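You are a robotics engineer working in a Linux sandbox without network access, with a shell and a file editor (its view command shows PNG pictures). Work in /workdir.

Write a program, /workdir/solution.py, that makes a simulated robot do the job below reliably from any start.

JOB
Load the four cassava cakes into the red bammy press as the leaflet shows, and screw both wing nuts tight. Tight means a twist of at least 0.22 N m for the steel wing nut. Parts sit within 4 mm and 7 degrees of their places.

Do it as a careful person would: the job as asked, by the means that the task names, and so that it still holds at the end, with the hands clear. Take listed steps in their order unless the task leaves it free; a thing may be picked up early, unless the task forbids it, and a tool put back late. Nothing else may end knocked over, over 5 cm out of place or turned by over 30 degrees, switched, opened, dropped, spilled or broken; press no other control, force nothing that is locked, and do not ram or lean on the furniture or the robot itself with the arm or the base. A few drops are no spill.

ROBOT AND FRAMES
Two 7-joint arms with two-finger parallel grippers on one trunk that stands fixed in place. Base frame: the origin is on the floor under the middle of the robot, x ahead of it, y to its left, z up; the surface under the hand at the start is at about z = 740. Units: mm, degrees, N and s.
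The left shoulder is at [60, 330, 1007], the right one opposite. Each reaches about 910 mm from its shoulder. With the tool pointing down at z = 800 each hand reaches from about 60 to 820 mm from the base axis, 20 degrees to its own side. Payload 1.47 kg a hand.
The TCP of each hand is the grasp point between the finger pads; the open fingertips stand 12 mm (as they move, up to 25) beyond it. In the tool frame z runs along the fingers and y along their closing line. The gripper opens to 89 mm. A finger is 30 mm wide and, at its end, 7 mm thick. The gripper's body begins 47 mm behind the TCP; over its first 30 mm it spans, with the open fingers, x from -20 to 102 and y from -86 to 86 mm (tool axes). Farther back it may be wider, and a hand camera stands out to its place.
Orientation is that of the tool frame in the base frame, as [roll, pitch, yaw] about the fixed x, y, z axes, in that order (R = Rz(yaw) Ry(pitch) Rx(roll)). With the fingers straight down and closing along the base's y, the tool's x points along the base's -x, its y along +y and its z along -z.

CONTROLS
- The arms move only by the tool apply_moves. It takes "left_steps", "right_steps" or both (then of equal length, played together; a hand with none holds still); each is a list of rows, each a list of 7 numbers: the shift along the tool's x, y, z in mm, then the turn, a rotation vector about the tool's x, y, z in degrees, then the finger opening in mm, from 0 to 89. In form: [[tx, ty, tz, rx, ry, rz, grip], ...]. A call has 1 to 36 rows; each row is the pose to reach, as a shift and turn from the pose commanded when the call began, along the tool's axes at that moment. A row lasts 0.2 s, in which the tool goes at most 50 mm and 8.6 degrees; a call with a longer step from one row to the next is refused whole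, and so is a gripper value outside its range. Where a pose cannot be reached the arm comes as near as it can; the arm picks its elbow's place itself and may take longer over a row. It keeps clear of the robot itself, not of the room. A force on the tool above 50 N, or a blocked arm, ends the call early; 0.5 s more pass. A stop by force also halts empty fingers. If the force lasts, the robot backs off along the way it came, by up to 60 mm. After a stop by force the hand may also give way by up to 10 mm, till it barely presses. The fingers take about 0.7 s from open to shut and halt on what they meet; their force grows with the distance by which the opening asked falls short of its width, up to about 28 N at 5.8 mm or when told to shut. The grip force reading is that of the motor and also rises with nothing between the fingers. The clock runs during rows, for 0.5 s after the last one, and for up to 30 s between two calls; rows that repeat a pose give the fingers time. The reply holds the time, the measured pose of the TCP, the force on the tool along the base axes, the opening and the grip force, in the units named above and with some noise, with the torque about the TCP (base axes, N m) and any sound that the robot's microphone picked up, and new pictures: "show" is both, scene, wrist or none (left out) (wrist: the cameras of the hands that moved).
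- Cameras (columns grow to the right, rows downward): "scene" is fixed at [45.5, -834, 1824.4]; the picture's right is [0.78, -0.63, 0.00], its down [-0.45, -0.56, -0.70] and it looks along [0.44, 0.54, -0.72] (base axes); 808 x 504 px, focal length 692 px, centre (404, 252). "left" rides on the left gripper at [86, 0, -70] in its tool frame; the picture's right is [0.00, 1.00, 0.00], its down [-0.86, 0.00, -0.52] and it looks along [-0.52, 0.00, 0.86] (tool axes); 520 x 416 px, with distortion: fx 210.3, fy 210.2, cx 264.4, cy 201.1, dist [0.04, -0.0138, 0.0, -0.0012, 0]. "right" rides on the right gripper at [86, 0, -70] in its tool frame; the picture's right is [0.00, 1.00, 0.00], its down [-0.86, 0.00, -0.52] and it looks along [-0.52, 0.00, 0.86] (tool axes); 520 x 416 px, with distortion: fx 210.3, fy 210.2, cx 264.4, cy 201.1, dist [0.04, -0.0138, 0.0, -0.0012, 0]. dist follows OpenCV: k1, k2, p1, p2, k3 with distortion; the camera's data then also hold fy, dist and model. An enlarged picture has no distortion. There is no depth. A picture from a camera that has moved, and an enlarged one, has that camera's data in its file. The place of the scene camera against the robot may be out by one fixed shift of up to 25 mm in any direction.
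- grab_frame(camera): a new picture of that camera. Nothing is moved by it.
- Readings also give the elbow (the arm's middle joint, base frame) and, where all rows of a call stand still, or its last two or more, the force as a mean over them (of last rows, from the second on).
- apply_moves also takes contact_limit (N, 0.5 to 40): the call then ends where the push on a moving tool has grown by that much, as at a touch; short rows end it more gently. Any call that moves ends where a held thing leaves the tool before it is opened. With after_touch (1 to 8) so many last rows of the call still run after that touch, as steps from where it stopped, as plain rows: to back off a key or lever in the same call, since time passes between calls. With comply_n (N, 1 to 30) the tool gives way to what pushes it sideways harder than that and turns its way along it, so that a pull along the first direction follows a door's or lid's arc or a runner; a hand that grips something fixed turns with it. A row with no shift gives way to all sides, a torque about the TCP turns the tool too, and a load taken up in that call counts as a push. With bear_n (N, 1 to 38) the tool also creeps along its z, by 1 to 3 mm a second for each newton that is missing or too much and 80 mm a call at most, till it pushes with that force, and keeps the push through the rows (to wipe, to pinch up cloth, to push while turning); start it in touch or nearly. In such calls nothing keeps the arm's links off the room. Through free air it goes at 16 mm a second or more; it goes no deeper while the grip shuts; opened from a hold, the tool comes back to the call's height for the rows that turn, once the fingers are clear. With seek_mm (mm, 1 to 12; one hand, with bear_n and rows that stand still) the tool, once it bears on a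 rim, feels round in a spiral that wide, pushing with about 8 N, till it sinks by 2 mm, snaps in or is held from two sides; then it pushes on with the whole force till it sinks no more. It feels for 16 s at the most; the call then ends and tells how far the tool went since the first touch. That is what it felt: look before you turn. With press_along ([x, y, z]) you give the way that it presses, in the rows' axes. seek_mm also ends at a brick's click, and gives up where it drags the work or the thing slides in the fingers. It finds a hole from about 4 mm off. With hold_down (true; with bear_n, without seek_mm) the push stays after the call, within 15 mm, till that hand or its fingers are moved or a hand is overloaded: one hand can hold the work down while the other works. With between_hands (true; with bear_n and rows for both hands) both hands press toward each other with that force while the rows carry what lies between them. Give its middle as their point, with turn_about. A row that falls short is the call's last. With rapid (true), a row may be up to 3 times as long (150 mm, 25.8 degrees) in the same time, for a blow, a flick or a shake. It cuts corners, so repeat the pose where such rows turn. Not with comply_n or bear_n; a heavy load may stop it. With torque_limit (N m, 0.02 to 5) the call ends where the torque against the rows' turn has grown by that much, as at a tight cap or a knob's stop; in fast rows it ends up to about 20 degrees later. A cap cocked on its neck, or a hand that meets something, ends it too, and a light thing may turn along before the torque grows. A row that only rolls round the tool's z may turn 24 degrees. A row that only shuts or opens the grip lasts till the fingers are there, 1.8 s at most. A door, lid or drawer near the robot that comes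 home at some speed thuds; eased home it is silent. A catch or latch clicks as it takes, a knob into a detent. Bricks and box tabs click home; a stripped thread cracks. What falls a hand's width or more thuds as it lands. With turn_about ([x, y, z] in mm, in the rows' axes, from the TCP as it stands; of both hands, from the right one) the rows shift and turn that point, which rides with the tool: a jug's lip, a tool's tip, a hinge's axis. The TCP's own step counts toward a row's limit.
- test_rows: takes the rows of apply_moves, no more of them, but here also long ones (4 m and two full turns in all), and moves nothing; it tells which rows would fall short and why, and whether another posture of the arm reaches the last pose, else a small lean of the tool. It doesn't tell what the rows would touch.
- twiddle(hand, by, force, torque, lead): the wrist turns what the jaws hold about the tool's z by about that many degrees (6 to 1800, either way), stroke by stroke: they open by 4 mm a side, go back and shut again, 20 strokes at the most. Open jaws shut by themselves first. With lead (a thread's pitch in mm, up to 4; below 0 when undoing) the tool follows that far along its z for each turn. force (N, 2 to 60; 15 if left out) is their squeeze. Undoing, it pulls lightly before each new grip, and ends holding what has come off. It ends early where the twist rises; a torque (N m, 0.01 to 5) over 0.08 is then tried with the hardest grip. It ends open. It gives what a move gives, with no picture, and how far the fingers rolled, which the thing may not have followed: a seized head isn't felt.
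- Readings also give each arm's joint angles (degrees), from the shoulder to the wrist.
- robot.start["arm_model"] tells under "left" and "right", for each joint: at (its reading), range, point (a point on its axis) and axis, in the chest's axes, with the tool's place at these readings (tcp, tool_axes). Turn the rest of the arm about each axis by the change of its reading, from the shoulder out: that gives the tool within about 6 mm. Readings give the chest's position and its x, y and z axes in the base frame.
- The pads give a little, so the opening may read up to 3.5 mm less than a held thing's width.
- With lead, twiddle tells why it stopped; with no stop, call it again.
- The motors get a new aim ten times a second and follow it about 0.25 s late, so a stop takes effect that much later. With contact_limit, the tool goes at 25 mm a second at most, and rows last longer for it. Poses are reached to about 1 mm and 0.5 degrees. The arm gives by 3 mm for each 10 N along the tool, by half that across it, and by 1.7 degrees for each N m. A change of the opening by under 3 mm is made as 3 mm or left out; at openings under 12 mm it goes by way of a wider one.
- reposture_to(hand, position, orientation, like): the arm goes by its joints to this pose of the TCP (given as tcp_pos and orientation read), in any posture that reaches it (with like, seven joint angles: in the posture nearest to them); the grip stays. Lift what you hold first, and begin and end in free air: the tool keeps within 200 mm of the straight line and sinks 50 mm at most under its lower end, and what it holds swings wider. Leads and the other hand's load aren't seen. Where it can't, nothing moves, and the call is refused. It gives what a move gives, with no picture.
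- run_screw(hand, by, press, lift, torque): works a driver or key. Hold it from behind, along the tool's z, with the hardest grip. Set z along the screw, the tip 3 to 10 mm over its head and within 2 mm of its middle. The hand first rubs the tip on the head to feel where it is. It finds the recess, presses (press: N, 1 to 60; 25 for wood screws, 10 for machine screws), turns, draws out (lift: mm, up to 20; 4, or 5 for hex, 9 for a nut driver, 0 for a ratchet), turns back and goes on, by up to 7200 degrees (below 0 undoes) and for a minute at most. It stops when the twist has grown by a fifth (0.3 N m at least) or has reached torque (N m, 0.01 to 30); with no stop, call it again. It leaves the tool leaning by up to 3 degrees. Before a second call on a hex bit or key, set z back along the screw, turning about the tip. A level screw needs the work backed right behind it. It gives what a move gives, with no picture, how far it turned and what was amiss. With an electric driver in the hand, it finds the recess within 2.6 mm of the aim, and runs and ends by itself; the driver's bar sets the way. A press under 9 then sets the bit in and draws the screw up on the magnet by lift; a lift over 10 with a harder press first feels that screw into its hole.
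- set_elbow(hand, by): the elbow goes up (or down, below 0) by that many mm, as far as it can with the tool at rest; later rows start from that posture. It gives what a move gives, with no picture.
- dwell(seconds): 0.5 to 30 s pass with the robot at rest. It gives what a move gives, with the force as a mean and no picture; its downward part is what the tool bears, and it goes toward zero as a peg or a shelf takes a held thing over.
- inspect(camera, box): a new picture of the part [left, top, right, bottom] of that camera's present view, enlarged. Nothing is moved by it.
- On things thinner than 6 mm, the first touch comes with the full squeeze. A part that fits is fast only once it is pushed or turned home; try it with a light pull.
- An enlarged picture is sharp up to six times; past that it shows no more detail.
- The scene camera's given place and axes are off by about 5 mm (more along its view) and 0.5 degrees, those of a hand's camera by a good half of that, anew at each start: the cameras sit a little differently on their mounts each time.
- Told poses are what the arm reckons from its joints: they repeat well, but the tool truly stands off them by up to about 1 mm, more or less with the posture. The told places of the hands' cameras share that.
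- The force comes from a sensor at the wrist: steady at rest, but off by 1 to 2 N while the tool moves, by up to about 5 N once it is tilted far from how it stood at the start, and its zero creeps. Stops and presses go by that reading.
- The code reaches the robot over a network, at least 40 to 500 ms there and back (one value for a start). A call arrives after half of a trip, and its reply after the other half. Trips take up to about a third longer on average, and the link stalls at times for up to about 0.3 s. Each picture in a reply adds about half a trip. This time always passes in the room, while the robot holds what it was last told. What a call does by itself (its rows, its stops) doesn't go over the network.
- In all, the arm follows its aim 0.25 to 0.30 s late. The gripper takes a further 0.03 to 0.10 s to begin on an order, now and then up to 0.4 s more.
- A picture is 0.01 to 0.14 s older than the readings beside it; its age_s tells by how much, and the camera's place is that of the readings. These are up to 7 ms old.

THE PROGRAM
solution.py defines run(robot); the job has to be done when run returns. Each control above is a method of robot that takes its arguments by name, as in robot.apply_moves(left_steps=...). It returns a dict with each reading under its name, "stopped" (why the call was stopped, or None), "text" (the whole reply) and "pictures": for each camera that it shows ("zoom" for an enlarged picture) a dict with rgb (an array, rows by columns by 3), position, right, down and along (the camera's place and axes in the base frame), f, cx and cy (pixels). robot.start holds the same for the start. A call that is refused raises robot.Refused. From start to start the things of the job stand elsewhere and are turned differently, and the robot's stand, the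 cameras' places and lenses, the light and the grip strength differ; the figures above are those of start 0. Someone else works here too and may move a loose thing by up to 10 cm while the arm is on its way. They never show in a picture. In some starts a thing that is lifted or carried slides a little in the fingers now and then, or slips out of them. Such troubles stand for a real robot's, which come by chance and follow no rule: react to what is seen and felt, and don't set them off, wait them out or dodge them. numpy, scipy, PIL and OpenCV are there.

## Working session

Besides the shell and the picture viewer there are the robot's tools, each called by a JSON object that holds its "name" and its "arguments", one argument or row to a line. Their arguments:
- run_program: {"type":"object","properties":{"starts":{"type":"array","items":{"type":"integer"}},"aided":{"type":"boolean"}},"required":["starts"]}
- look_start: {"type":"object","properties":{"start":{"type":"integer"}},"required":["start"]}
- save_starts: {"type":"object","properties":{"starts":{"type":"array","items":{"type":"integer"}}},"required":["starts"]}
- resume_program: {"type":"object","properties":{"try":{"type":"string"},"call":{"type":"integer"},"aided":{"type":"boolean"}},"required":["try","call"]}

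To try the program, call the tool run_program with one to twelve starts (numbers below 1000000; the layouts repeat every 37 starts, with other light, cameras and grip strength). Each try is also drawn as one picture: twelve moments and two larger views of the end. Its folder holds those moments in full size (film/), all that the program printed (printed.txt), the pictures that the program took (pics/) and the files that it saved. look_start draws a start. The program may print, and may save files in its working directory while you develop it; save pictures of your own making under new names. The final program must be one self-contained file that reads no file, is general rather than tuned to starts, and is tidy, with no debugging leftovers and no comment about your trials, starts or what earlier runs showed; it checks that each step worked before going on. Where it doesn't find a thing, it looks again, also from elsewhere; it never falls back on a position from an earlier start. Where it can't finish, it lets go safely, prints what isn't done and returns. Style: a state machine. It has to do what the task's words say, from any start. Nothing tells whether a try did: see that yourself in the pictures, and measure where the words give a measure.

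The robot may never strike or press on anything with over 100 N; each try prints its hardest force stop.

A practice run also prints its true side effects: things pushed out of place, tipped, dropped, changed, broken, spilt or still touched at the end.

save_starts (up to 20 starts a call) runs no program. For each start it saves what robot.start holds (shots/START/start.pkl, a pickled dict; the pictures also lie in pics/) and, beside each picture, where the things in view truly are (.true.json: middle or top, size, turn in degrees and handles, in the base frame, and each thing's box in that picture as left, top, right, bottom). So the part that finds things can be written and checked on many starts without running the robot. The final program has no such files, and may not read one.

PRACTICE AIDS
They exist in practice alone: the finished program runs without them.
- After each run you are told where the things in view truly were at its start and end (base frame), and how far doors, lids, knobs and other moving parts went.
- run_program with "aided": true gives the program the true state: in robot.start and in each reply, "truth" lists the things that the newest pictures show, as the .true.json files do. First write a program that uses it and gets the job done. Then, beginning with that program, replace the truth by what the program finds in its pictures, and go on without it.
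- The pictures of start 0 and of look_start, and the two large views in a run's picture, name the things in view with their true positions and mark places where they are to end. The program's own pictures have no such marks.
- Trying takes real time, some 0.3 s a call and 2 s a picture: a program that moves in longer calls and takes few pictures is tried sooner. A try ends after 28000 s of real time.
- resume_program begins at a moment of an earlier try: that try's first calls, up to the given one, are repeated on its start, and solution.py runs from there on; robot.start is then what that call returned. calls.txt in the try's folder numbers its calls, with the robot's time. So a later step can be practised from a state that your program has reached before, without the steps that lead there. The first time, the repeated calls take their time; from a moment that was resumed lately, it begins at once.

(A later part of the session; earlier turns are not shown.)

```bash
cd /workdir && cat src/f_plan.py
```

```text
# ---------------------------------------------------------------- planning

# Of an upright part: the height of the grip on it, the least height of the fingertips, its width.
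HOLD = {"ring": (24, 10, 51), "cake": (17, 9, 42), "plunger": (31, 17, 22), "bar": (11, 2, 34), "nut": (16.5, 4, 39.5)}
# How low the fingertips may go when a part is set in.
FINGER_FLOOR = {"ring": 769.0, "cake": 798.0, "plunger": 798.0, "bar": 823.0, "nut": 842.0}
TILTS = (0, 5, -5, 10, -10, 20, -20, 30, -30, 38, -38, 45, -45)
ALL_ROUND = np.arange(0.0, 360.0, 10.0)
HOVER = 70.0

Hold = namedtuple("Hold", "cost point across width lowest steepest square tilt_cost", defaults=[0.5])
Grip = namedtuple("Grip", "cost tool width square")
Goal = namedtuple("Goal", "cost pose turns slot")
Move = namedtuple("Move", "cost hand part width opening pick place slot")


def grip_pose(point, yaw, tilt, lowest, width):
    """The tool pose whose pads close on the point with their lowest corner at this height."""
    R = tool_axes(yaw, float(tilt))
    sine, cosine, height = abs(R[2, 0]), -R[2, 2], point[2] - lowest
    behind = max(min(5, 0.65 * height, height / (sine + cosine)), (height - PAD_HALF * sine) / cosine)
    aside = PAD_HALF - (height - behind * cosine) / sine if tilt else 0.0
    return Pose(point + (behind - fingertip(width)) * R[:, 2] + aside * np.sign(R[2, 0]) * R[:, 0], R)


def lowest_finger(tool, width):
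    return tool([(x, 0, fingertip(width)) for x in (-PAD_HALF, PAD_HALF)])[:, 2].min()


def is_round(kind, pose):
    """Whether the part looks the same from all sides."""
    return kind not in ("nut", "bar") and pose.lean < 12


def holds(kind, pose):
    """Where the fingers can close on a part that lies at this pose."""
    if pose.lean < 25:
        height, lowest, width = HOLD[kind]
        if kind == "bar":
            return [Hold(x / 4, (side * x, 0, height), (0, -side, 0), width, lowest, 40, True)
                    for x in (30, 50, 70) for side in (1, -1)]
        across = (1, 0, 0) if kind == "nut" or is_round(kind, pose) else np.cross(UP, pose.R[2])
        found = [Hold(0, (0, 0, height), across, width, lowest, 45, True)]
        if kind == "nut":
            found += [Hold(20 + abs(angle), (0, 0, 8), toward(90.0 + angle), 18, 2, 30, True) for angle in (0, 15, -15)]
        return found
    if kind != "nut":
        height, lowest, width = {"ring": (18, 12, 51), "cake": (11, 9, 42), "plunger": (33, 2, 22)}[kind]
        return [Hold(0, (0, 0, height), np.cross(UP, pose.R[2]), width, lowest, 45, True)]
    found, corners = [], SHAPES["nut"].corners * (1, 0, 1)
    foot = pose(SHAPES["nut"].corners)[:, 2].min()
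    for angle, cost, steepest in ((0, 0, 45), (17, 30, 45), (33, 25, 45), (50, 35, 30), (70, 50, 20), (90, 40, 10)):
        for side in (1, -1) if 0 < angle < 90 else (1,):
            across = turn([0, side * angle, 0])[:, 0]
            span = corners @ across
            ends = np.array([corners[np.abs(span - end) < 0.1].mean(0) for end in (span.min(), span.max())])
            heights = pose(ends)[:, 2] - foot
            # A wing that lies on the table is caught only with the fingertips right down on it.
            low = heights.min() < 7
            point = ends.mean(0) - pose.R[2] * (heights.mean() - max(4.2, heights.min()))
            found.append(Hold(cost, point, across, np.ptp(span), 0.2 if low else 1.5, steepest, angle == 0, 2.5 if low else 0.9))
    return found


def grips(kind, pose):
    """Ways to hold a part, the cheapest first. By a square grip it can be stood up or set in."""
    found, foot = [], pose(SHAPES[kind].corners)[:, 2].min()
    ways = (-90,) if kind == "bar" or is_round(kind, pose) else (-90, 90)
    for hold, way, tilt in product(holds(kind, pose), ways, TILTS):
        if abs(tilt) <= hold.steepest:
            yaw, cost = heading(pose.R @ hold.across) + way, hold.tilt_cost * abs(tilt)
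            tool = grip_pose(pose(hold.point), yaw, tilt, foot + hold.lowest, hold.width)
            for shift in (0, 8, -8) if cost < 10 and hold.square and kind != "bar" else (0,):
                found.append(Grip(hold.cost + cost + 2.5 * abs(shift),
                                  pose.inverse() @ tool.shifted(shift * toward(yaw)), hold.width, hold.square))
    return sorted((grip for grip in found if kind != "bar" or sees_hole(pose @ grip.tool, pose)), key=lambda grip: grip.cost)


def sees_hole(tool, bar):
    """Whether the hand's camera sees the bar out to beyond its nearer hole."""
    end = bar((np.sign(bar.local(tool.p)[0]) * (STUDS[1] + 14), 0, 18))
    there = (tool @ Pose(CAMERA_PLACE, CAMERA_AXES)).local(end)
    return there[2] > 0 and there[1] / there[2] * CAMERA_FOCAL + CAMERA_CENTRE[1] > 15


class Planner:
    """Chooses the hand, the grip and the goal for the next part."""

    def __init__(self, world, hands):
        self.world, self.hands = world, hands
        self.spoilt, self.known = [], {}

    def stances(self, hand, tool, pivot, turns, opening, without=None):
        """The tool pose turned round a pivot: what each turn costs (inf if it cannot be), and the poses."""
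        key = (hand.name, np.r_[tool.p, pivot, 100 * tool.R.ravel(), len(turns), opening].round().tobytes())
            positions, axes = pivot + about_z(turns) @ (tool.p - pivot), about_z(turns) @ tool.R
            above = np.maximum(positions + 50 * UP, np.minimum(positions + 105 * UP, positions * (1, 1, 0) + 925 * UP))
            slack = np.minimum(hand.slack(positions, axes), hand.slack(above, axes))
            costs = np.where(slack > 0, 0.4 * np.maximum(0, 25 - slack), np.inf)
            reached = np.flatnonzero(slack > 0)
            if len(reached):
                around, above = hand.gaps(positions[reached], axes[reached], opening, without)
                costs[reached] += np.sqrt((np.maximum(0, 8 - around) ** 2).sum(1))
                costs[reached[(around.min(1) < 1.2) | (above.min(1) < 0.5)]] = np.inf
            for pose in self.spoilt:
                costs += 40 * ((flat_norm(positions - pose.p) < 25) & (angle_between(axes[..., 0], pose.R[:, 0]) < 28))
            self.known[key] = costs, positions, axes

    def best_move(self, part, pose, goals):
        """The cheapest move of a part that lies at this pose to one of goals(grip)."""
        best = None
        turns = ALL_ROUND if is_round(part.kind, pose) else np.zeros(1)
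        key = np.r_[pose.p, pose.R.ravel()].tobytes()
            self.known[key] = grips(part.kind, pose)
        for grip in self.known[key]:
            if best and grip.cost + 15 > best.cost:
                break
            targets = goals(grip)
            for hand in self.hands if targets else ():
                for gap, cost in ((7, 0), (4, 15)):
                    picks = self.stances(hand, pose @ grip.tool, pose.p, turns, grip.width + 2 * gap, part)
                    if np.isfinite(picks[0]).any():
                        break
                else:
                    continue
                twists = hand.twist_of(*picks[1:])
                starts = grip.cost + cost + picks[0] + 0.02 * np.abs(twists - hand.twist)
                for goal in targets:
                    places = self.stances(hand, goal.pose @ grip.tool, goal.pose.p, goal.turns, grip.width + 8, part)
                    totals = (starts[:, None] + goal.cost + places[0]
                              + 0.05 * np.abs(twists[:, None] - hand.twist_of(*places[1:])))
                    i, j = np.unravel_index(totals.argmin(), totals.shape)
                    if totals[i, j] < (best.cost if best else np.inf):
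                        best = Move(totals[i, j], hand, part, grip.width, grip.width + 2 * gap,
                                    Pose(picks[1][i], picks[2][i]), Pose(places[1][j], places[2][j]), goal.slot)
        return best

    def slot_goal(self, kind, slot, grip):
        pose = self.world.slot_pose(kind, slot)
        lift = max(0.0, FINGER_FLOOR[kind] - lowest_finger(pose @ grip.tool, grip.width))
        steep = angle_between(grip.tool.axis, -UP) > 31 and kind != "bar"
        return Goal(np.inf if steep else 0, pose.raised(lift), np.array([0.0, 180.0]) if kind == "bar" else ALL_ROUND, slot)

    def table_goal(self, part, R, spot, grip, turns=ALL_ROUND, cost=0.0):
        pose = part.shape.resting(R, spot, self.world.floor(spot))
        lift = max(0.0, self.world.floor(spot) + 1.5 - lowest_finger(pose @ grip.tool, grip.width))
        return Goal(cost + 2 * lift, pose.raised(lift), turns, None)

    def spots(self, part, near):
        """Open places on the table, the best first."""
        grid = disc(480, 30) + self.world.press.p + 12 * UP
        grid = grid[self.world.on_table(grid, 70) & (grid[:, 0] > 340) & (grid[:, 0] < self.world.press.p[0] + 120)]
        room = self.world.distance(grid, 110, part)
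        reach = np.min([flat_norm(grid - hand.shoulder) for hand in self.hands], axis=0)
        costs = (0.4 * (110 - room) + 0.03 * (flat_norm(grid - near) + flat_norm(grid - self.world.press.p))
                 + 0.1 * np.maximum(0, np.abs(reach - 500) - 80))
        chosen = []
        for index in np.argsort(costs):
            if room[index] > part.shape.size + 12 and all(flat_distance(grid[index], s) > 70 for _, s in chosen):
                chosen.append((costs[index], grid[index]))
        return chosen[:20]

    def standing_goals(self, part, pose, grip, spots):
        """Ways to put a part down so nearly upright that it settles on its foot."""
        options = [(rest, stood_up(pose, rest).R) for rest in (0, 8, 15, 22, 28) + (36,) * (part.kind != "nut")]
        options = [(rest, R) for rest, R in options
                   if angle_between(R @ grip.tool.axis, -UP) < (59 if R[2] @ grip.tool.R[:, 0] > 0 else 47)]
        return [self.table_goal(part, R, spot, grip, cost=cost + 0.8 * rest)
                for rest, R in options[:3] for cost, spot in spots if grip.square]

    def onward(self, part, pose, spots):
        """The move that sets an upright part in, or that stands a fallen one up."""
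        def goals(grip):
            if pose.lean < 25:
                return [self.slot_goal(part.kind, slot, grip) for slot in self.world.free_slots(part.kind)]
            return self.standing_goals(part, pose, grip, spots)

        return self.best_move(part, pose, goals)

    def replan(self, move, held, to_slot):
        """A new goal for a part that has shifted in the fingers, or that would not go in."""
        self.known = {}
        hand, part, grip = move.hand, move.part, Grip(0, held.inverse(), move.width, True)
        pose = hand.pose @ held
        spots = self.spots(part, pose.p)[:6]
        choices = ([self.slot_goal(part.kind, move.slot, grip)] if to_slot else [],
                   self.standing_goals(part, pose, grip, spots),
                   [self.table_goal(part, pose.R, spot, grip, cost=cost) for cost, spot in spots])
        for goals in choices:
            moves = []
            for goal in goals:
                costs, positions, axes = self.stances(hand, goal.pose @ grip.tool, goal.pose.p, goal.turns, move.width + 8)
                costs = costs + goal.cost + 0.1 * np.abs(hand.twist_of(positions, axes) - hand.twist)
                best = costs.argmin()
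                moves.append(move._replace(cost=costs[best], place=Pose(positions[best], axes[best]), slot=goal.slot))
            if any(np.isfinite(option.cost) for option in moves):
                return min(moves, key=lambda option: option.cost)
        return None

    def upright_stance(self, tool, turns, opening, without=None):
        """The hand that best takes this tool pose, turned round its own axis, and the turned pose."""
        self.known, options = {}, []
        for hand in self.hands:
            costs, positions, axes = self.stances(hand, tool, tool.p, turns, opening, without)
            costs = (costs + 0.1 * np.abs(hand.twist_of(positions, axes) - 180 - 30 * hand.side)
                     + 0.02 * flat_distance(tool.p, hand.pose.p))
            options.append((costs.min(), hand, Pose(positions[costs.argmin()], axes[costs.argmin()])))
        cost, hand, pose = min(options, key=lambda option: option[0])
        if not np.isfinite(cost):
            raise Trouble("neither hand can stand upright there")
        return hand, pose

    def detour(self, part):
        """A move to another place on the table from which the part can go on."""
        fallback = None
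        for cost, spot in self.spots(part, part.middle):
            if flat_distance(spot, part.middle) < 40 and part.upright:
                continue
            moves = []
            level = stood_up(part.pose, 90 if part.kind == "nut" else 180).R
            for angle in [0.0] if part.upright else np.arange(0.0, 360.0, 30.0):
                R = about_z(angle) @ level
                turns = ALL_ROUND if part.upright else np.zeros(1)
                move = self.best_move(part, part.pose, lambda grip: [self.table_goal(part, R, spot, grip, turns)])
                after = move and self.onward(part, move.place @ move.pick.inverse() @ part.pose, [(0, spot)])
                fallback = fallback or move
                if after:
                    moves.append(move._replace(cost=move.cost + after.cost))
            if moves:
                return min(moves, key=lambda move: move.cost)
        return fallback

    def roundabout(self, part):
        """A move over the table for a part that cannot go straight into the press."""
        move = None if part.upright else self.onward(part, part.pose, self.spots(part, part.middle)[:5])
        return move or self.detour(part)

    def plan(self, kind):
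        """The next move that brings a part of this kind nearer to its place, if there is one."""
        self.known = {}
        parts, slots = self.world.loose(kind), self.world.free_slots(kind)
        moves = [[self.best_move(part, part.pose, lambda grip: [self.slot_goal(kind, slot, grip)])
                  if part.upright else None for slot in slots] for part in parts]
        costs = np.array([[move.cost if move else 500 for move in row] for row in moves])
        chosen = [moves[i][j] for i, j in zip(*linear_sum_assignment(costs)) if moves[i][j]]
        if chosen:
            return min(chosen, key=lambda move: move.cost + 0.02 * flat_distance(move.pick.p, move.hand.pose.p))
        for way in (self.roundabout, self.make_room):
            for part in parts:
                move = way(part)
                if move:
                    return move
        return None

    def make_room(self, part):
        """A move that takes a neighbour away from a part that no grip fits."""
        def gap(other):
            return part.shape.distance(part.pose.local(other.middle[None]), 999)[0] - other.shape.size

        for other in sorted((other for other in self.world.loose() if other is not part), key=gap)[:4]:
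            if other.kind != "bar" and gap(other) < 60:
                far = [spot for _, spot in self.spots(other, other.middle)
                       if flat_distance(spot, part.middle) > part.shape.size + 120]
                move = self.best_move(other, other.pose, lambda grip: [
                    self.table_goal(other, other.pose.R, spot, grip) for spot in far[:5]])
                if move:
                    return move
        return None
```

```bash
cd /workdir && cat src/g_job.py
```

```text
# ---------------------------------------------------------------- the job

# Places on the table over which the hands look, and the halves of the picture that they enlarge.
SURVEY = {"left": ((470, 260), (770, 220)), "right": ((480, -130), (780, -170), (720, -540), (460, -520))}
SURVEY_TWISTS = ((18.0, 25.0), (310.0, 320.0), (50.0, 65.0), (160.0, 180.0, 200.0))
TILES = ((10, 15, 270, 223), (250, 15, 510, 223))
ANY_TWIST = np.arange(40.0, 321.0, 20.0)

CAKE_OPENING = 37.0
# How far over its seat a part's foot may stop and still be in.
SEATING = {"ring": 3.0, "cake": 3.5, "plunger": 5.0, "bar": 4.0, "nut": 1.8}
# A nut is turned by its hub; it may slip by the backlash before the pads meet its wings.
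HUB, NUT_OPENING, BACKLASH = 18.0, 52.0, 24.0
BAR_TOP = FOOT["bar"] + 18
# The twist (N m) at which the nuts are left, and the most that is used to draw a high bar home.
TIGHT, TIGHTEST = 0.5, 0.8
# The job is given up after so many steps in which no part has gone in.
PATIENCE = 70


class Job:
    """The state machine: each state does one step and gives the name of the next."""

    def __init__(self, robot):
        self.robot, self.world, readings = robot, World(), dict(robot.start)
        self.hands = [Hand(robot, name, readings, self.world) for name in ("right", "left")]
        self.planner = Planner(self.world, self.hands)
        self.hand, self.move, self.held = self.hands[0], None, None
        self.focus, self.lost, self.wedged = None, None, None
        self.surveys, self.steps, self.misses, self.nudges = 0, 0, 0, 0
        self.run_down, self.tight, self.torque, self.reviewed = set(), set(), TIGHT, False

    def run(self, state="survey"):
        while state:
            stage(self, state)  #dev
            self.steps += 1
            try:
                state = getattr(self, state)() if self.steps < PATIENCE + 20 * (self.held is not None) else None
            except (Trouble, self.robot.Refused) as trouble:
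                print(f"Step '{state}' did not work out: {trouble}")
                note("TROUBLE", trouble)  #dev
                self.misses += 1
                state = "recover" if state != "recover" else "choose" if self.held is None else "let_go"
        self.finish()

    def use(self, hand):
        """Gives this hand the table to itself."""
        for other in self.hands:
            if other is not hand:
                other.park()
        if hand.winding > (60 if hand is self.hand and self.surveys else 20):
            hand.park()
        self.hand = hand

    def seat(self, part):
        """Books a part as being in its place."""
        self.world.parts = [other for other in self.world.parts
                            if other.slot is not None or np.linalg.norm(other.middle - part.middle) > 15] + [part]
        self.steps, self.nudges, self.planner.spoilt = 0, 0, []

    # Finding

    def survey(self):
        """Looks over the whole table, and measures the cameras on the press the first time."""
        views, twists = [], SURVEY_TWISTS[self.surveys % len(SURVEY_TWISTS)]
        self.steps += 12
        for hand in reversed(self.hands):
            self.use(hand)
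            for point in SURVEY[hand.name]:
                pose = hand.viewpoint(np.array([*point, TABLE]), 420, twists, 10)
                if pose:
                    hand.travel(pose, 89)
                    views += [(hand, hand.view(tile)) for tile in TILES]
        self.surveys += 1
        if not all(hand.calibrated for hand in self.hands):
            self.world.find_fixtures([view for _, view in views])
            if "press" not in self.world.fixtures:
                return "survey"
            self.world.find_bar([view for _, view in views])
            for hand in self.hands:
                if not hand.calibrated:
                    self.use(hand)
                    hand.calibrate(0.7 if any(other.calibrated for other in self.hands) else 8)
                    note("calibrated", hand.name, hand.calibrated, hand.correction, self.world.press.p)  #dev
        views = [view.correct(hand.correction) for hand, view in views]
        self.world.find_fixtures(views)
        self.world.find_bar(views)
        for view in views:
            self.world.observe(view)
        for view, kind in product(views, self.world.missing()):
            if kind != "bar":
                self.world.find_small_things(view, kind)
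        note("missing", self.world.missing(), " ".join(f"{p.kind[0]}{p.middle[:2].round().astype(int)}{round(p.pose.lean)}" for p in self.world.loose()))  #dev
        return "choose"

    def search(self):
        """Looks round the place where a part was lost, from up to three sides."""
        kind, twists = self.lost, ANY_TWIST
        for distance, radius in ((400, 330),) * 2 if kind == "bar" else ((230, 125), (330, 190), (230, 125)):
            options = [(hand, hand.viewpoint(self.focus, distance, twists))
                       for hand in sorted(self.hands, key=lambda hand: hand is not self.hand)]
            hand, pose = next((option for option in options if option[1]), (None, None))
            if hand is None:
                continue
            self.use(hand)
            hand.travel(pose, 89)
            twists = twists[np.abs(twists - hand.twist) > 50]
            view = hand.look(self.focus, radius)
            draw(view, SHAPES["press"], self.world.press)  #dev
            for slot in self.world.free_slots(kind) if kind == self.next_kind() else ():
                part = self.world.in_slot(view, kind, slot)
                if part:
                    self.seat(part)
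                elif kind == "cake" and self.world.filled(view, slot) and self.nudges < 4:
                    self.wedged = slot
                    return "nudge"
            if kind == "bar":
                self.world.find_bar([view])
            self.world.observe(view)
            if kind != "bar":
                self.world.find_small_things(view, kind)
            note("missing", self.world.missing())  #dev
            if kind not in self.world.missing() or not len(twists):
                break
        return "choose"

    def next_kind(self):
        return next((kind for kind in COUNT if self.world.free_slots(kind)), None)

    def choose(self):
        kind = self.next_kind()
        if kind is None:
            return "screw"
        self.move = self.planner.plan(kind) if self.world.loose(kind) else None
        if self.move is None:
            return "survey"
        self.misses = 0
        note("move", self.move.part.kind, self.move.hand.name, self.move.slot, round(self.move.cost), self.move.part.middle, round(self.move.part.pose.lean), "tilt", round(180 - self.move.pick.lean), round(180 - self.move.place.lean))  #dev
        return "fetch"

    # Moving a part

    def fetch(self):
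        """Looks at the part from close by, and takes it."""
        move, hand, part = self.move, self.move.hand, self.move.part
        self.focus, self.lost = part.middle, part.kind
        if is_round(part.kind, part.pose):
            part.pose = Pose(part.pose.p, about_z(heading(move.pick.R[:, 1]) - 90))
        self.planner.spoilt.append(move.pick)
        self.use(hand)
        if part.kind == "bar" and move.slot is not None:
            self.sight_studs()
        hand.travel(move.pick.raised(HOVER), move.opening)
        before, part.sharpness = part.pose, 0.0
        view = hand.look(part.middle, 180 if part.kind == "bar" else 95)
        self.world.observe(view)
        draw(view, part.shape, part.pose)  #dev
        if part.last_view is not view:
            note("pick shift [0 0 0] False")  #dev
            self.world.parts = [other for other in self.world.parts if other is not part]
            return "search" if part.kind in self.world.missing() else "choose"
        change = turn_vector(part.pose.R @ before.R.T)
        pick = move.pick.turned(about_z(change[2]), self.focus).shifted(part.middle - self.focus)
        pick = pick.raised(np.clip(move.pick.p[2] - pick.p[2], -2, 2))
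        around, above = hand.gaps(pick.p[None], pick.R[None], move.opening, part)
        note("pick shift", pick.p - move.pick.p, change.round(), "gap", round(around.min(), 1))  #dev
        if around.min() < 0 or above.min() < -0.5 or flat_norm(change) > 9 or abs(change[2]) > 15:
            return "choose"
        hand.go_straight(pick.raised(42))
        hand.settle(pick.raised(42), 0.7)
        if hand.lower(pick, 6, 4) > 2:
            raise Trouble(f"the fingers met something on their way to the {part.kind}")
        hand.set_opening(CAKE_OPENING if part.kind == "cake" else move.width - 9, rows=3)
        self.world.parts.remove(part)
        if part.kind != "cake" and not -6 < hand.read("opening") - move.width < 3:
            raise Trouble(f"the fingers missed the {part.kind}")
        across = hand.pose.R[:, 1]
        self.held = hand.pose.inverse() @ part.pose.shifted(across * dot(hand.pose.p - pick.p, across))
        return "carry"

    def sight_studs(self):
        """Measures the studs from where the hand is going to hold the bar, which will hide them."""
        hand, press, shifts = self.hand, self.world.press, []
        hand.travel(self.move.place.raised(50), 89)
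        studs = sorted((press((x, 0, STUD_TOP - TABLE)) for x in STUDS), key=lambda stud: flat_distance(stud, hand.pose.p))
        for stud in studs:
            view = hand.look(stud - 25 * UP, 40)
            screens = self.world.screens(stud, but=[SHAPES["press"]])
            fit = view.locate(SHAPES["stud"], [Pose(stud)], 3, (3, 3, 0.01, 0.01, 0.01, 0.01), screens)
            note("stud", round(fit.quality, 2), fit.count, fit.pose.p - stud)  #dev
            draw(view, SHAPES["stud"], fit.pose, screens)  #dev
            if fit.quality < 0.5:
                break
            shifts.append(fit.pose.p - stud)
        if shifts:
            along = studs[1] - studs[0]
            angle = wrap(heading(along + shifts[-1] - shifts[0]) - heading(along))
            self.world.fixtures["press"] = press.turned(about_z(angle), studs[0]).shifted(shifts[0] * (1, 1, 0))

    def carry(self):
        move, part = self.move, self.move.part
        foot = (move.place @ self.held).p[2]
        above = 50 if move.slot is None else RIM[part.kind] + 26 - foot
        self.hand.travel(move.place.raised(above), load=self.held(skin(part.shape.solids, 12)))
        return "set_down" if move.slot is None else "set_in"

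    def measure_held(self):
        """Finds how the part sits in the fingers; gives the picture (None if unclear) and whether it has shifted."""
        hand, kind = self.hand, self.move.part.kind
        if not hand.gripping:
            raise Trouble(f"the {kind} has left the fingers")
        tool, shape = hand.pose, SHAPES["squeezed cake" if kind == "cake" and self.move.width > 30 else kind]
        expected, freedom = tool @ self.held, (3, 0.7, 3, 1.5, 6, 0.1 if kind == "cake" else 2)
        if kind == "bar":
            view = hand.look(expected((np.sign(expected.local(tool.p)[0]) * 125, 0, 0)), 80)
        else:
            view = hand.look(expected(shape.middle) - 14 * UP, 56)
        fit = view.fit(shape, expected, freedom, frame=tool.R, reaches=(2.5, 1.6, 1.0, 0.7))
        if fit.quality < 0.8:
            rolls = (-20, -10, 0, 10, 20) if kind == "nut" else (0,)
            poses = [(expected @ Pose(np.zeros(3), about_z(roll))).turned(turn(pitch * tool.R[:, 1]), tool.p).raised(-drop)
                     for roll, pitch, drop in product(rolls, range(-24, 25, 6), np.arange(-3, 13, 1.5))]
            fit = max(fit, view.locate(shape, poses, 3, freedom, frame=tool.R), key=lambda fit: fit.quality)
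        note("held", round(fit.quality, 2), fit.count, tool.local(fit.pose.p) - self.held.p, "lean", round(fit.pose.lean, 1))  #dev
        draw(view, shape, fit.pose)  #dev
        if fit.quality < FAIR_FIT or not looks_like(view, kind, fit.pose):
            return None, False
        self.held = tool.inverse() @ fit.pose
        return view, angle_between(fit.pose.axis, expected.axis) > 6

    def measure_seat(self, view):
        """Where the held part is to sit, as this picture shows its seat, its ring or its stud."""
        kind, slot = self.move.part.kind, self.move.slot
        screens = [(SHAPES[kind], self.hand.pose @ self.held)]
        if kind in ("cake", "plunger"):
            self.world.sight_ring(view, slot, screens)
        seat = self.world.slot_pose(kind, slot)
        if kind not in ("ring", "nut"):
            return seat
        shape, start = SHAPES["seat" if kind == "ring" else "stud"], Pose([*seat.p[:2], RIM[kind]])
        screens += [(part.shape, part.pose) for part in self.world.parts if part.slot is not None]
        fit = view.locate(shape, [start], 5, (3, 3, 0.8, 0.01, 0.01, 0.01), screens)
        note("target", round(fit.quality, 2), fit.count, fit.pose.p - start.p)  #dev
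        draw(view, shape, fit.pose, screens, True)  #dev
        return seat.shifted(fit.pose.p - start.p) if fit.quality > FAIR_FIT else seat

    def change_goal(self, to_slot):
        move = self.planner.replan(self.move, self.held, to_slot)
        note("new goal", move and (move.slot, move.place.p, round(180 - move.place.lean)))  #dev
        self.move = move or self.move
        return "carry"

    def set_in(self):
        """Lines the part up with its place by one picture of both, and lowers it gently."""
        hand, move, kind = self.hand, self.move, self.move.part.kind
        view, shifted = self.measure_held()
        if shifted or view is None:
            return self.change_goal(shifted)
        seat = self.measure_seat(view)
        held = stood_up(hand.pose @ self.held)
        yaw = wrap(2 * (heading(seat.R[:, 0]) - heading(held.R[:, 0]))) / 2 if kind == "bar" else 0.0
        place = Pose(seat.p, about_z(yaw) @ held.R) @ self.held.inverse()
        entry = place.raised(RIM[kind] + 3 - FOOT[kind])
        hand.go_straight(entry, 6)
        hand.settle(entry)
        lift = max(0.0, FINGER_FLOOR[kind] - lowest_finger(place, move.width))
        force, step = (2.5, 0.7) if kind == "cake" else (4, 0.7 if kind == "nut" else 1.5)
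        hand.lower(place.raised(lift or -2), force, step)
        note("lowered: off", hand.pose.p - place.raised(lift).p, "lift", round(lift, 1))  #dev
        if kind == "bar" and hand.pose.p[2] - place.p[2] < SEATING[kind]:
            hand.wiggle()
            hand.lower(place.raised(-2), force, step)
            note("wiggled: off", hand.pose.p - place.p)  #dev
        if kind != "cake" and hand.pose.p[2] - place.p[2] - lift > SEATING[kind]:
            hand.seek(4)
            note("sought: off", hand.pose.p - place.raised(lift).p)  #dev
        if hand.pose.p[2] - place.p[2] - lift > SEATING[kind]:
            raise Trouble(f"the {kind} does not go in")
        return "release"

    def set_down(self):
        """Puts the part on the table, to be taken again in a better way."""
        hand, move, part = self.hand, self.move, self.move.part
        view, shifted = self.measure_held()
        if shifted or view is None:
            return self.change_goal(False) if shifted else "let_go"
        held = move.place @ self.held
        floor = self.world.floor(held.p)
        height = min(held(part.shape.corners)[:, 2].min(), lowest_finger(move.place, move.width) - 1.5) - floor
        hand.go_straight(move.place.raised(7 - height), 12)
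        left = hand.lower(move.place.raised(-0.5 - height), 3, 1.0)
        note("set down: left", round(left, 1))  #dev
        held = hand.pose @ self.held
        pose = part.shape.resting(stood_up(held).R if held.lean < 42 else held.R, held(part.shape.middle), floor)
        self.world.parts.append(Part(part.kind, pose))
        return "release"

    def let_go(self):
        """Lowers a part that it cannot see, or can take nowhere, onto whatever is under it."""
        hand = self.hand
        self.move = self.move._replace(slot=None)
        hand.lower(hand.pose.raised(TABLE + 2 - lowest_finger(hand.pose, self.move.width)), 3, 3)
        return "release"

    def release(self):
        hand = self.hand
        self.focus = (hand.pose @ self.held)(self.move.part.shape.middle)
        hand.set_opening(self.move.width + 8)
        self.held, start = None, hand.pose
        hand.go(straight(start, start.raised(12), 4) + straight(start.raised(12), start.raised(60), 16))
        return "check"

    def check(self):
        """Looks whether the part has stayed where it was let go."""
        kind, slot = self.move.part.kind, self.move.slot
        if slot is None:
            self.world.observe(self.hand.look(self.focus, 95))
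            return "search" if kind in self.world.missing() else "choose"
        seat = self.world.slot_pose(kind, slot)
        view = self.hand.look(seat(SHAPES[kind].middle), 200 if kind == "bar" else 50)
        part = self.world.in_slot(view, kind, slot)
        if part:
            self.seat(part)
            return "choose"
        if kind == "cake" and self.world.filled(view, slot):
            self.wedged = slot
            return "nudge"
        return "search"

    def nudge(self):
        """Presses a cake that is wedged in its ring down flat, lightly, with the shut fingers."""
        seat = self.world.slot_pose("cake", self.wedged)
        flat = Pose([*seat.p[:2], FOOT["plunger"] + fingertip(0)], tool_axes(0.0, 0.0))
        hand, tool = self.planner.upright_stance(flat.raised(30), ALL_ROUND, 20)
        self.nudges += 1
        self.use(hand)
        hand.travel(tool, 0)
        hand.settle(tool)
        left = hand.lower(tool.raised(-31), min(3 + self.nudges, 5.5), 0.7)
        note("nudged: left", round(left, 1))  #dev
        hand.go_straight(tool.raised(25), 12)
        hand.set_opening(70)
        part = self.world.in_slot(hand.look(seat.p + 15 * UP, 50), "cake", self.wedged)
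        if part:
            self.seat(part)
            return "choose"
        self.focus, self.lost = seat.p, "cake"
        return "search"

    def recover(self):
        """Draws back; tries again with a part that is still in the fingers, or else looks for it."""
        hand = self.hand
        if self.held is not None and hand.gripping:
            hand.follow(straight(hand.pose, hand.pose.raised(np.clip(940 - hand.pose.p[2], 1, 32)), 6))
            if self.misses > 4:
                return "let_go"
            return self.change_goal(False) if self.misses >= 2 else "carry"
        if self.held is not None:
            self.focus, self.held = (hand.pose @ self.held).p * (1, 1, 0) + PLATE_TOP * UP, None
        if hand.asked < 80:
            hand.set_opening(max(hand.asked, hand.read("opening")) + 12)
        hand.follow(straight(hand.pose, hand.pose.raised(np.clip(940 - hand.pose.p[2], 10, HOVER)), 10))
        return "search" if self.lost in self.world.missing() else "choose"

    # Screwing

    def measure_nut(self, slot):
        """Finds how a nut is turned and how far down its stud it has come."""
        nut = self.world.seated("nut")[slot]
        view = self.hand.look(nut.middle, 40)
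        poses = [Pose(nut.pose.p, about_z(angle)).raised(rise) for angle in range(0, 180, 10) for rise in (-4, 0, 4)]
        fit = view.locate(nut.shape, poses, 2, (1.5, 1.5, 3, 2, 2, 20))
        note("nut", slot, round(fit.quality, 2), fit.count, fit.pose.p, round(heading(fit.pose.R[:, 0])), "lean", round(fit.pose.lean, 1))  #dev
        draw(view, nut.shape, fit.pose)  #dev
        if fit.quality < FAIR_FIT:
            self.world.parts.remove(nut)
            self.focus, self.lost = nut.middle, "nut"
            raise Trouble("the nut is not on its stud")
        nut.pose = stood_up(fit.pose)
        return nut.pose.p[2]

    def over_nut(self, nut):
        """The hand, and its pose, whose pads close on the nut's hub with the wings between them."""
        tool = Pose(nut.pose.p + (5 + fingertip(HUB)) * UP, tool_axes(heading(nut.pose.R[:, 0]), 0.0))
        return self.planner.upright_stance(tool, np.array([0.0, 180.0]), NUT_OPENING, nut)

    def turn_nut(self, slot, lowest, step, torque):
        """Screws a nut down to the lowest height by half turns; gives the angle if it gets tight before."""
        nut = self.world.seated("nut")[slot]
        hand, tool = self.over_nut(nut)
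        self.use(hand)
        hand.travel(tool.raised(45), NUT_OPENING)
        wanted = (self.measure_nut(slot) - lowest) / THREAD_PITCH * 360
        tool = min((Pose(nut.pose.p + (5 + fingertip(HUB)) * UP, tool_axes(heading(nut.pose.R[:, 0]) + half, 0.0))
                    for half in (0, 180)), key=lambda pose: pose.gap(hand.pose)[1])
        hand.go_straight(tool.raised(24), 10)
        hand.settle(tool.raised(24), 0.7)
        if hand.lower(tool, 5, 3) > 2:
            raise Trouble("the fingers met something on their way to the nut")
        turned, tight = 0.0, False
        while not tight and turned < wanted - 10:
            if turned:
                hand.roll(-180, 22.5, torque)
                hand.settle(Pose(tool.p - THREAD_PITCH * turned / 360 * UP, hand.pose.R), 0.9)
            hand.set_opening(HUB - 9)
            if not -4 < hand.read("opening") - HUB < 8:
                raise Trouble("the fingers missed the nut")
            before = hand.twist
            tight = hand.roll(np.clip(100 + hand.side * (before - 180), 15, wanted - turned + 5), step, torque)
            turned += abs(hand.twist - before) + 0.1
            hand.set_opening(NUT_OPENING)
        note("turned", round(turned), "of", round(wanted), tight)  #dev
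        nut.pose = nut.pose.raised(-THREAD_PITCH * turned / 360)
        hand.go_straight(hand.pose.raised(45), 10)
        self.measure_nut(slot)
        return turned if tight else None

    def screw(self):
        """Runs both nuts down until they are nearly on the bar, so that it stays level."""
        for slot in sorted(set(self.world.seated("nut")) - self.run_down, reverse=self.hand.side > 0):
            self.turn_nut(slot, BAR_TOP + 0.5, 22.5, 0.7 * TIGHT)
            self.run_down.add(slot)
        return "tighten"

    def tighten(self):
        """Tightens the nuts in turn, until neither gives any more and the bar is home."""
        nuts = self.world.seated("nut")
        slot = min(set(nuts) - self.tight, key=lambda slot: flat_distance(nuts[slot].middle, self.hand.pose.p))
        self.steps += 3
        turned = self.turn_nut(slot, BAR_TOP - 4, 5, self.torque)
        if turned is None or nuts[slot].pose.p[2] > BAR_TOP + 4:
            raise Trouble("the nut has not come tight on the bar")
        self.tight = {slot} | (self.tight if turned < BACKLASH + 25 else set())
        if len(self.tight) < len(nuts):
            return "tighten"
        if np.mean([nut.pose.p[2] for nut in nuts.values()]) > BAR_TOP + 0.5 and self.torque < TIGHTEST:
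            self.tight, self.torque = set(), TIGHTEST
            return "tighten"
        return "review"

    def review(self):
        """Draws back to where the hand's camera sees the whole press, and checks the bar."""
        hand, middle = self.hands[0], self.world.slot_pose("bar", 0).p
        self.use(hand)
        hand.travel(hand.viewpoint(middle, 350, np.arange(230.0, 311, 20)) or hand.parking, 89)
        self.reviewed = self.world.in_slot(hand.look(middle, 200), "bar", 0) is not None
        return None

    def finish(self):
        """Tells what is not done, and in that case takes the hands out of the way."""
        undone = [f"{kind} {slot + 1} is not in its place" for kind in COUNT for slot in self.world.free_slots(kind)]
        undone += [f"nut {slot + 1} is not tight" for slot in range(COUNT["nut"]) if slot not in self.tight]
        if not undone:
            print("The press is loaded and both nuts are tight" + ("." if self.reviewed else "; the last look was unclear."))
            return
        print("Not done: " + "; ".join(undone) + ".")
        for hand in self.hands:
            try:
                hand.set_opening(max(hand.asked, hand.read("opening") + 10))
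                hand.park()
            except (Trouble, self.robot.Refused) as trouble:
                print(f"The {hand.name} arm stays where it is: {trouble}")


def run(robot):
    Job(robot).run()
```

```bash
cd /workdir && cat src/a_head.py src/b_shapes.py
```

```text
"""Loads four cassava cakes into the bammy press and screws both wing nuts tight.

The order is the leaflet's: rings, cakes, plungers, bar, wing nuts. Every part is found
with the hand cameras by fitting its outline, measured again in the fingers, lowered under
a force limit and checked before the next one is fetched. Units are mm, degrees and N.
"""
from collections import namedtuple
from functools import lru_cache
from itertools import product

import cv2
import numpy as np
from scipy.optimize import least_squares, linear_sum_assignment
from scipy.spatial.transform import Rotation

UP = np.array([0.0, 0.0, 1.0])
TABLE = 740.0

# The press: heights in the base frame, places along its long axis.
PLATE_TOP, RIM_TOP, STUD_TOP = 760.0, 767.0, 849.5
PLATE_HALF = (178.0, 48.0)
SEATS = (-99.0, -33.0, 33.0, 99.0)
STUDS = (-153.0, 153.0)
DRAIN_RADIUS = 12.0
THREAD_PITCH = 1.25

# The leaflet stands on its lower edge and leans back.
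LEAFLET_WIDTH, LEAFLET_DEPTH, LEAFLET_HEIGHT = 420.0, 193.0, 265.0
# How far from the press, ahead and to the sides, things can stand on the table.
WORKPLACE = np.array([355.0, 585.0])
TRAY_HALF, TRAY_FLOOR, TRAY_TOP = 90.0, 744.0, 752.0

# The hand: half the width of a pad, and its camera in the tool frame.
PAD_HALF = 16.0
CAMERA_PLACE = np.array([86.0, 0.0, -70.0])
CAMERA_AXES = np.array([[0.0, 1.0, 0.0], [-0.856, 0.0, -0.517], [-0.517, 0.0, 0.856]]).T
CAMERA_FOCAL, CAMERA_CENTRE, CAMERA_SIZE = 212.0, np.array([262.0, 204.0]), np.array([520, 416])


# ---------------------------------------------------------------- geometry

def unit(v):
    v = np.asarray(v, float)
    return v / (np.linalg.norm(v, axis=-1, keepdims=True) + 1e-12)


def wrap(angle):
    return (angle + 180.0) % 360.0 - 180.0


def turn(vector):
    """Rotation matrix of a rotation vector in degrees."""
    return Rotation.from_rotvec(vector, degrees=True).as_matrix()


def turn_vector(matrix):
    return Rotation.from_matrix(matrix).as_rotvec(degrees=True)


def about_z(angle):
    return turn(np.multiply.outer(angle, UP))


def heading(v):
    return np.degrees(np.arctan2(v[..., 1], v[..., 0]))


def toward(angle):
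    a = np.radians(angle)
    return np.stack([np.cos(a), np.sin(a), np.zeros_like(a)], -1)


def angle_between(a, b):
    return np.degrees(np.arccos(np.clip((unit(a) * unit(b)).sum(-1), -1, 1)))


def dot(a, b):
    return (a * b).sum(-1)


def flat_norm(v):
    return np.hypot(v[..., 0], v[..., 1])


def flat_distance(a, b):
    return float(np.hypot(a[0] - b[0], a[1] - b[1]))


def disc(radius, step):
    """Level shifts on a square grid, up to the radius."""
    line = np.arange(-int(radius / step), int(radius / step) + 1) * step
    grid = np.stack(np.meshgrid(line, line, 0.0), -1).reshape(-1, 3)
    return grid[flat_norm(grid) <= radius]


class Pose:
    """A frame: its origin p and its axes, the columns of R."""

    def __init__(self, p, R=None):
        self.p = np.array(p, float)
        self.R = np.eye(3) if R is None else np.array(R, float)

    def __call__(self, points):
        return np.asarray(points, float) @ self.R.T + self.p

    def __matmul__(self, other):
        return Pose(self(other.p), self.R @ other.R)

    def local(self, points):
        return (np.asarray(points, float) - self.p) @ self.R

    def inverse(self):
        return Pose(-self.p @ self.R, self.R.T)

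    def shifted(self, by):
        return Pose(self.p + by, self.R)

    def raised(self, by):
        return self.shifted(by * UP)

    def turned(self, R, about):
        return Pose(about + R @ (self.p - about), R @ self.R)

    def gap(self, other):
        """Distance and angle to another pose."""
        return np.linalg.norm(other.p - self.p), np.linalg.norm(turn_vector(self.R.T @ other.R))

    @property
    def axis(self):
        return self.R[:, 2]

    @property
    def lean(self):
        return angle_between(self.axis, UP)


# ---------------------------------------------------------------- shapes of the parts

def prism(corners, low, high, axes=(0, 1, 2)):
    """A convex polygon (counterclockwise) drawn out from low to high, as (planes, corners)."""
    corners = np.array(corners, float)
    along = unit(np.roll(corners, -1, 0) - corners)
    out = np.c_[along[:, 1], -along[:, 0]]
    normals = np.vstack([np.c_[out, np.zeros(len(out))], UP, -UP])
    offsets = np.r_[(out * corners).sum(1), high, -low]
    points = np.vstack([np.c_[corners, np.full(len(corners), h)] for h in (low, high)])
    order = np.argsort(axes)
    return (normals[:, order], offsets), points[:, order]


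def block(x, y, z):
    return prism([(x[0], y[0]), (x[1], y[0]), (x[1], y[1]), (x[0], y[1])], *z)


def drum(radius, low, high, x=0.0, y=0.0):
    return prism(toward(np.arange(0.0, 360.0, 15.0))[:, :2] * radius + (x, y), low, high)


def circle(radius, height, x=0.0):
    angles = np.linspace(0, 360, int(np.clip(radius * 3, 20, 60)), endpoint=False)
    return toward(angles) * radius + (x, 0, height), toward(angles + 90)


def segment(a, b, spacing=1.5):
    a, b = np.array(a, float), np.array(b, float)
    count = max(1, int(np.linalg.norm(b - a) / spacing))
    share = (np.arange(count)[:, None] + 0.5) / count
    return a + (b - a) * share, np.tile(unit(b - a), (count, 1))


class Shape:
    """A thing's convex pieces and the edges that a camera sees; z is its axis, its foot at z = 0."""

    def __init__(self, solids, edges=(), walls=(), bore=0.0):
        self.solids, self.walls, self.bore = solids, walls, bore
        self.edges = list(edges)
        self.corners = np.vstack([s[1] for s in solids])
        self.low, self.high = self.corners.min(0), self.corners.max(0)
        self.middle = (self.low + self.high) / 2
        self.size = np.linalg.norm(self.corners - self.middle, axis=1).max()

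    def hides(self, points, eye):
        """Which points lie behind or inside it, seen from the eye (all in its own frame)."""
        result, rays = np.zeros(len(points), bool), eye - points
        for (normals, offsets), _ in self.solids:
            room, rate = offsets - 0.3 - points @ normals.T, rays @ normals.T
            reach = room / np.where(np.abs(rate) < 1e-9, 1e-9, rate)
            result |= np.where(rate < 0, reach, 0).max(1).clip(0) < np.where(rate >= 0, reach, 1).min(1).clip(max=1)
        if self.bore:
            shares = [np.clip((z - points[:, 2:]) / (rays[:, 2:] + 1e-9), 0, 1) for z in (0, self.high[2])]
            result &= np.maximum(*[flat_norm(points + share * rays) for share in shares]) > self.bore + 0.1
        return result

    def outline(self, pose, eye, screens=()):
        """Edge points and their tangents in its own frame, without those that are hidden."""
        here, edges = pose.local(eye), list(self.edges)
        spacing = max(2.0, 0.7 / (flat_norm(unit(here)) + 1e-6))
        for radius, low, high in self.walls:
            span = np.degrees(np.arccos(min(1.0, radius / (flat_norm(here) + 1e-6))))
            for side in (-span, span) if span > 45 else ():
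                foot = toward(heading(here) + side) * radius
                edges.append(segment(foot + low * UP, foot + high * UP, spacing))
        points, tangents = (np.vstack(column) for column in zip(*edges))
        seen = ~self.hides(points, here)
        for shape, place in screens:
            seen[seen] = ~shape.hides(place.local(pose(points[seen])), place.local(eye))
        return points[seen], tangents[seen]

    def distance(self, points, limit):
        """Distance of points in the thing's frame from it, up to the limit; never too long."""
        result = np.full(len(points), float(limit))
        for (normals, offsets), corners in self.solids:
            near = ((points > corners.min(0) - limit) & (points < corners.max(0) + limit)).all(1)
            result[near] = np.minimum(result[near], (points[near] @ normals.T - offsets).max(1, initial=-99))
        return result

    def resting(self, R, at, floor=TABLE):
        """The pose with these axes whose middle is over `at` and which touches the floor."""
        middle = R @ self.middle
        return Pose([at[0] - middle[0], at[1] - middle[1], floor - (self.corners @ R[2]).min()], R)


def nut_shape():
    wing = np.array([(8.0, 1.0), (12.7, 2.3), (19.75, 13.0), (19.75, 20.0), (17.0, 22.8),
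                     (13.3, 21.8), (8.0, 10.3)])
    solids = [drum(9.0, 0, 12)]
    edges = [circle(r, h) for r in (9.0, 4.25) for h in (0, 12)]
    for side in (1, -1):
        corners = (wing * (side, 1))[::side]
        solids.append(prism(corners, -2.2, 2.2, axes=(0, 2, 1)))
        edges += [segment((a[0], y, a[1]), (b[0], y, b[1]))
                  for a, b in zip(corners, corners[1:]) for y in (-2.05, 2.05)]
    return Shape(solids, edges, [(9.0, 0, 12)])


def cake_shape(squeeze=1.0):
    """A cake; between the fingers it is narrower along its y."""
    scale, outline = np.array([1.0, squeeze, 1.0]), toward(np.arange(0.0, 360.0, 15.0))
    solids = [prism((outline * radius * scale)[:, :2], low, 22 - low) for radius, low in ((21, 1.5), (19.5, 0))]
    circles = (circle(19.45, 22), circle(19.45, 0), circle(20.9, 1.5))
    return Shape(solids, [(points * scale, unit(tangents * scale)) for points, tangents in circles],
                 [(20.9, 1.5, 20.5)] if squeeze == 1 else ())


def bar_shape():
    edges = rectangle(172, 17, 0, 1, 5.0) + rectangle(172, 17, 18, 1, 5.0) + [circle(5.0, 18, x) for x in STUDS]
    return Shape([block((-172, 172), (-17, 17), (0, 18))], edges)


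def rectangle(x, y, z, corner, spacing=6.0):
    """The straight parts of a level rectangle with round corners."""
    return ([segment((corner - x, side * y, z), (x - corner, side * y, z), spacing) for side in (1, -1)]
            + [segment((side * x, corner - y, z), (side * x, y - corner, z), spacing) for side in (1, -1)])


def press_shape():
    (x, y), plate, rim, tip = PLATE_HALF, PLATE_TOP - TABLE, RIM_TOP - TABLE, STUD_TOP - TABLE
    solids = [block((-x, x), (-y, y), (0, plate))]
    solids += [drum(30.5, plate, rim, seat) for seat in SEATS] + [drum(4.0, plate, tip, stud) for stud in STUDS]
    solids += [drum(7.5, plate, plate + 5, 165 * i, 36 * j) for i in (1, -1) for j in (1, -1)]
    return Shape(solids, [circle(r, rim, seat) for seat in SEATS for r in (26.25, 30.45)])


def tray_shape():
    half, top = TRAY_HALF, TRAY_TOP - TABLE
    whole = (-half, half)
    solids = [block(whole, whole, (0, TRAY_FLOOR - TABLE))]
    for wall in ((-half, 5 - half), (half - 5, half)):
        solids += [block(wall, whole, (0, top)), block(whole, wall, (0, top))]
    return Shape(solids, rectangle(half, half, top - 1, 15))


def leaflet_shape():
    """The origin is the middle of its lower edge; y points to its back."""
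    half = LEAFLET_WIDTH / 2
    top = np.array([0, LEAFLET_DEPTH / 2, LEAFLET_HEIGHT])
    solid = prism([(0, 0), (LEAFLET_DEPTH, 0), top[1:]], -half, half, axes=(1, 2, 0))
    ends = [np.array([x, 0, 1.0]) for x in (-half, half)]
    return Shape([solid], [segment(*ends, 8.0)] + [segment(end, end + top / 3, 4.0) for end in ends])


SHAPES = {
    "press": press_shape(),
    "tray": tray_shape(),
    "leaflet": leaflet_shape(),
    "ring": Shape([drum(25.5, 0, 36)], [circle(r, h) for r in (25.4, 22.4) for h in (0, 36)],
                  [(25.4, 0, 36)], bore=22.5),
    "cake": cake_shape(),
    "squeezed cake": cake_shape(0.91),
    "cake top": Shape([drum(19.5, 0, 22)], [circle(19.45, 22)]),
    "plunger": Shape([drum(21.5, 0, 11), drum(11.0, 11, 38.7), drum(10.0, 11, 40)],
                     [circle(21.5, 11), circle(21.5, 0), circle(10.9, 11), circle(10.9, 38.7)],
                     [(21.5, 0, 11), (10.9, 11, 38)]),
    "bar": bar_shape(),
    "bar end": Shape([block((-172, 172), (-17, 17), (0, 18))], [circle(5.0, 18, x) for x in STUDS]),
    "nut": nut_shape(),
    "seat": Shape([drum(30.5, -7, 0)], [circle(r, 0) for r in (26.25, 30.45)]),
    "stud": Shape([drum(4.0, -89, -1), drum(3.0, -1, 0)], [circle(3.0, 0)], [(4.0, -70, -2)]),
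}


def fingertip(opening):
    """How far the fingertips stand beyond the TCP; the linkage lengthens as it shuts."""
    return float(np.sqrt(55.0 ** 2 - (opening / 2 - 9.0) ** 2) - 29.7)


def finger_solids(opening):
    """Pads, ribs and linkage in the tool frame."""
    tip, half = fingertip(opening), opening / 2
    pieces = ((PAD_HALF, 7, 0, 41), (8, 13, 7, 41), (12, 27, 41, 55), (16, max(46, 70 - half), 55, 90))
    return [block((-width, width), sorted((side * half, side * (half + out))), (tip - back, tip - front))
            for side in (1, -1) for width, out, front, back in pieces]


PALM = [block((-25, 25), (-54, 54), (-150, -46))]
FITTINGS = [block((74, 110), (-14, 14), (-101, -66)), block((-57, 90), (-22, 22), (-150, -82)),
            block((-38, 38), (-54, 54), (-150, -77))]
WRIST = [block((-40, 40), (-40, 40), (-190, -150)), block((-60, 60), (-60, 60), (-300, -190))]


def skin(solids, spacing):
    """Points all over the faces of the boxes round these solids."""
    points = []
    for _, corners in solids:
        low, high = corners.min(0), corners.max(0)
        lines = [np.linspace(a, b, int(np.ceil((b - a) / spacing)) + 1) for a, b in zip(low, high)]
        grid = np.stack(np.meshgrid(*lines), -1).reshape(-1, 3)
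        points.append(grid[(np.isclose(grid, low) | np.isclose(grid, high)).any(1)])
    return np.vstack(points)


@lru_cache(maxsize=None)
def hand_points(opening, swept):
    """Points on the hand in the tool frame, and the room that each needs besides.

    With swept, they include the room through which the fingers shut.
    """
    fingers = finger_solids(opening)
    between = [block((-PAD_HALF, PAD_HALF), (-opening / 2, opening / 2), (0, fingertip(18)))] * swept
    groups = ((skin(fingers[:2] + fingers[4:6] + between, 7), 0), (skin(fingers[2:4] + fingers[6:], 12), 3),
              (skin(PALM + FITTINGS, 17), 5), (skin(WRIST, 30), 14))
    return np.vstack([g[0] for g in groups]), np.concatenate([np.full(len(g[0]), g[1]) for g in groups])
```

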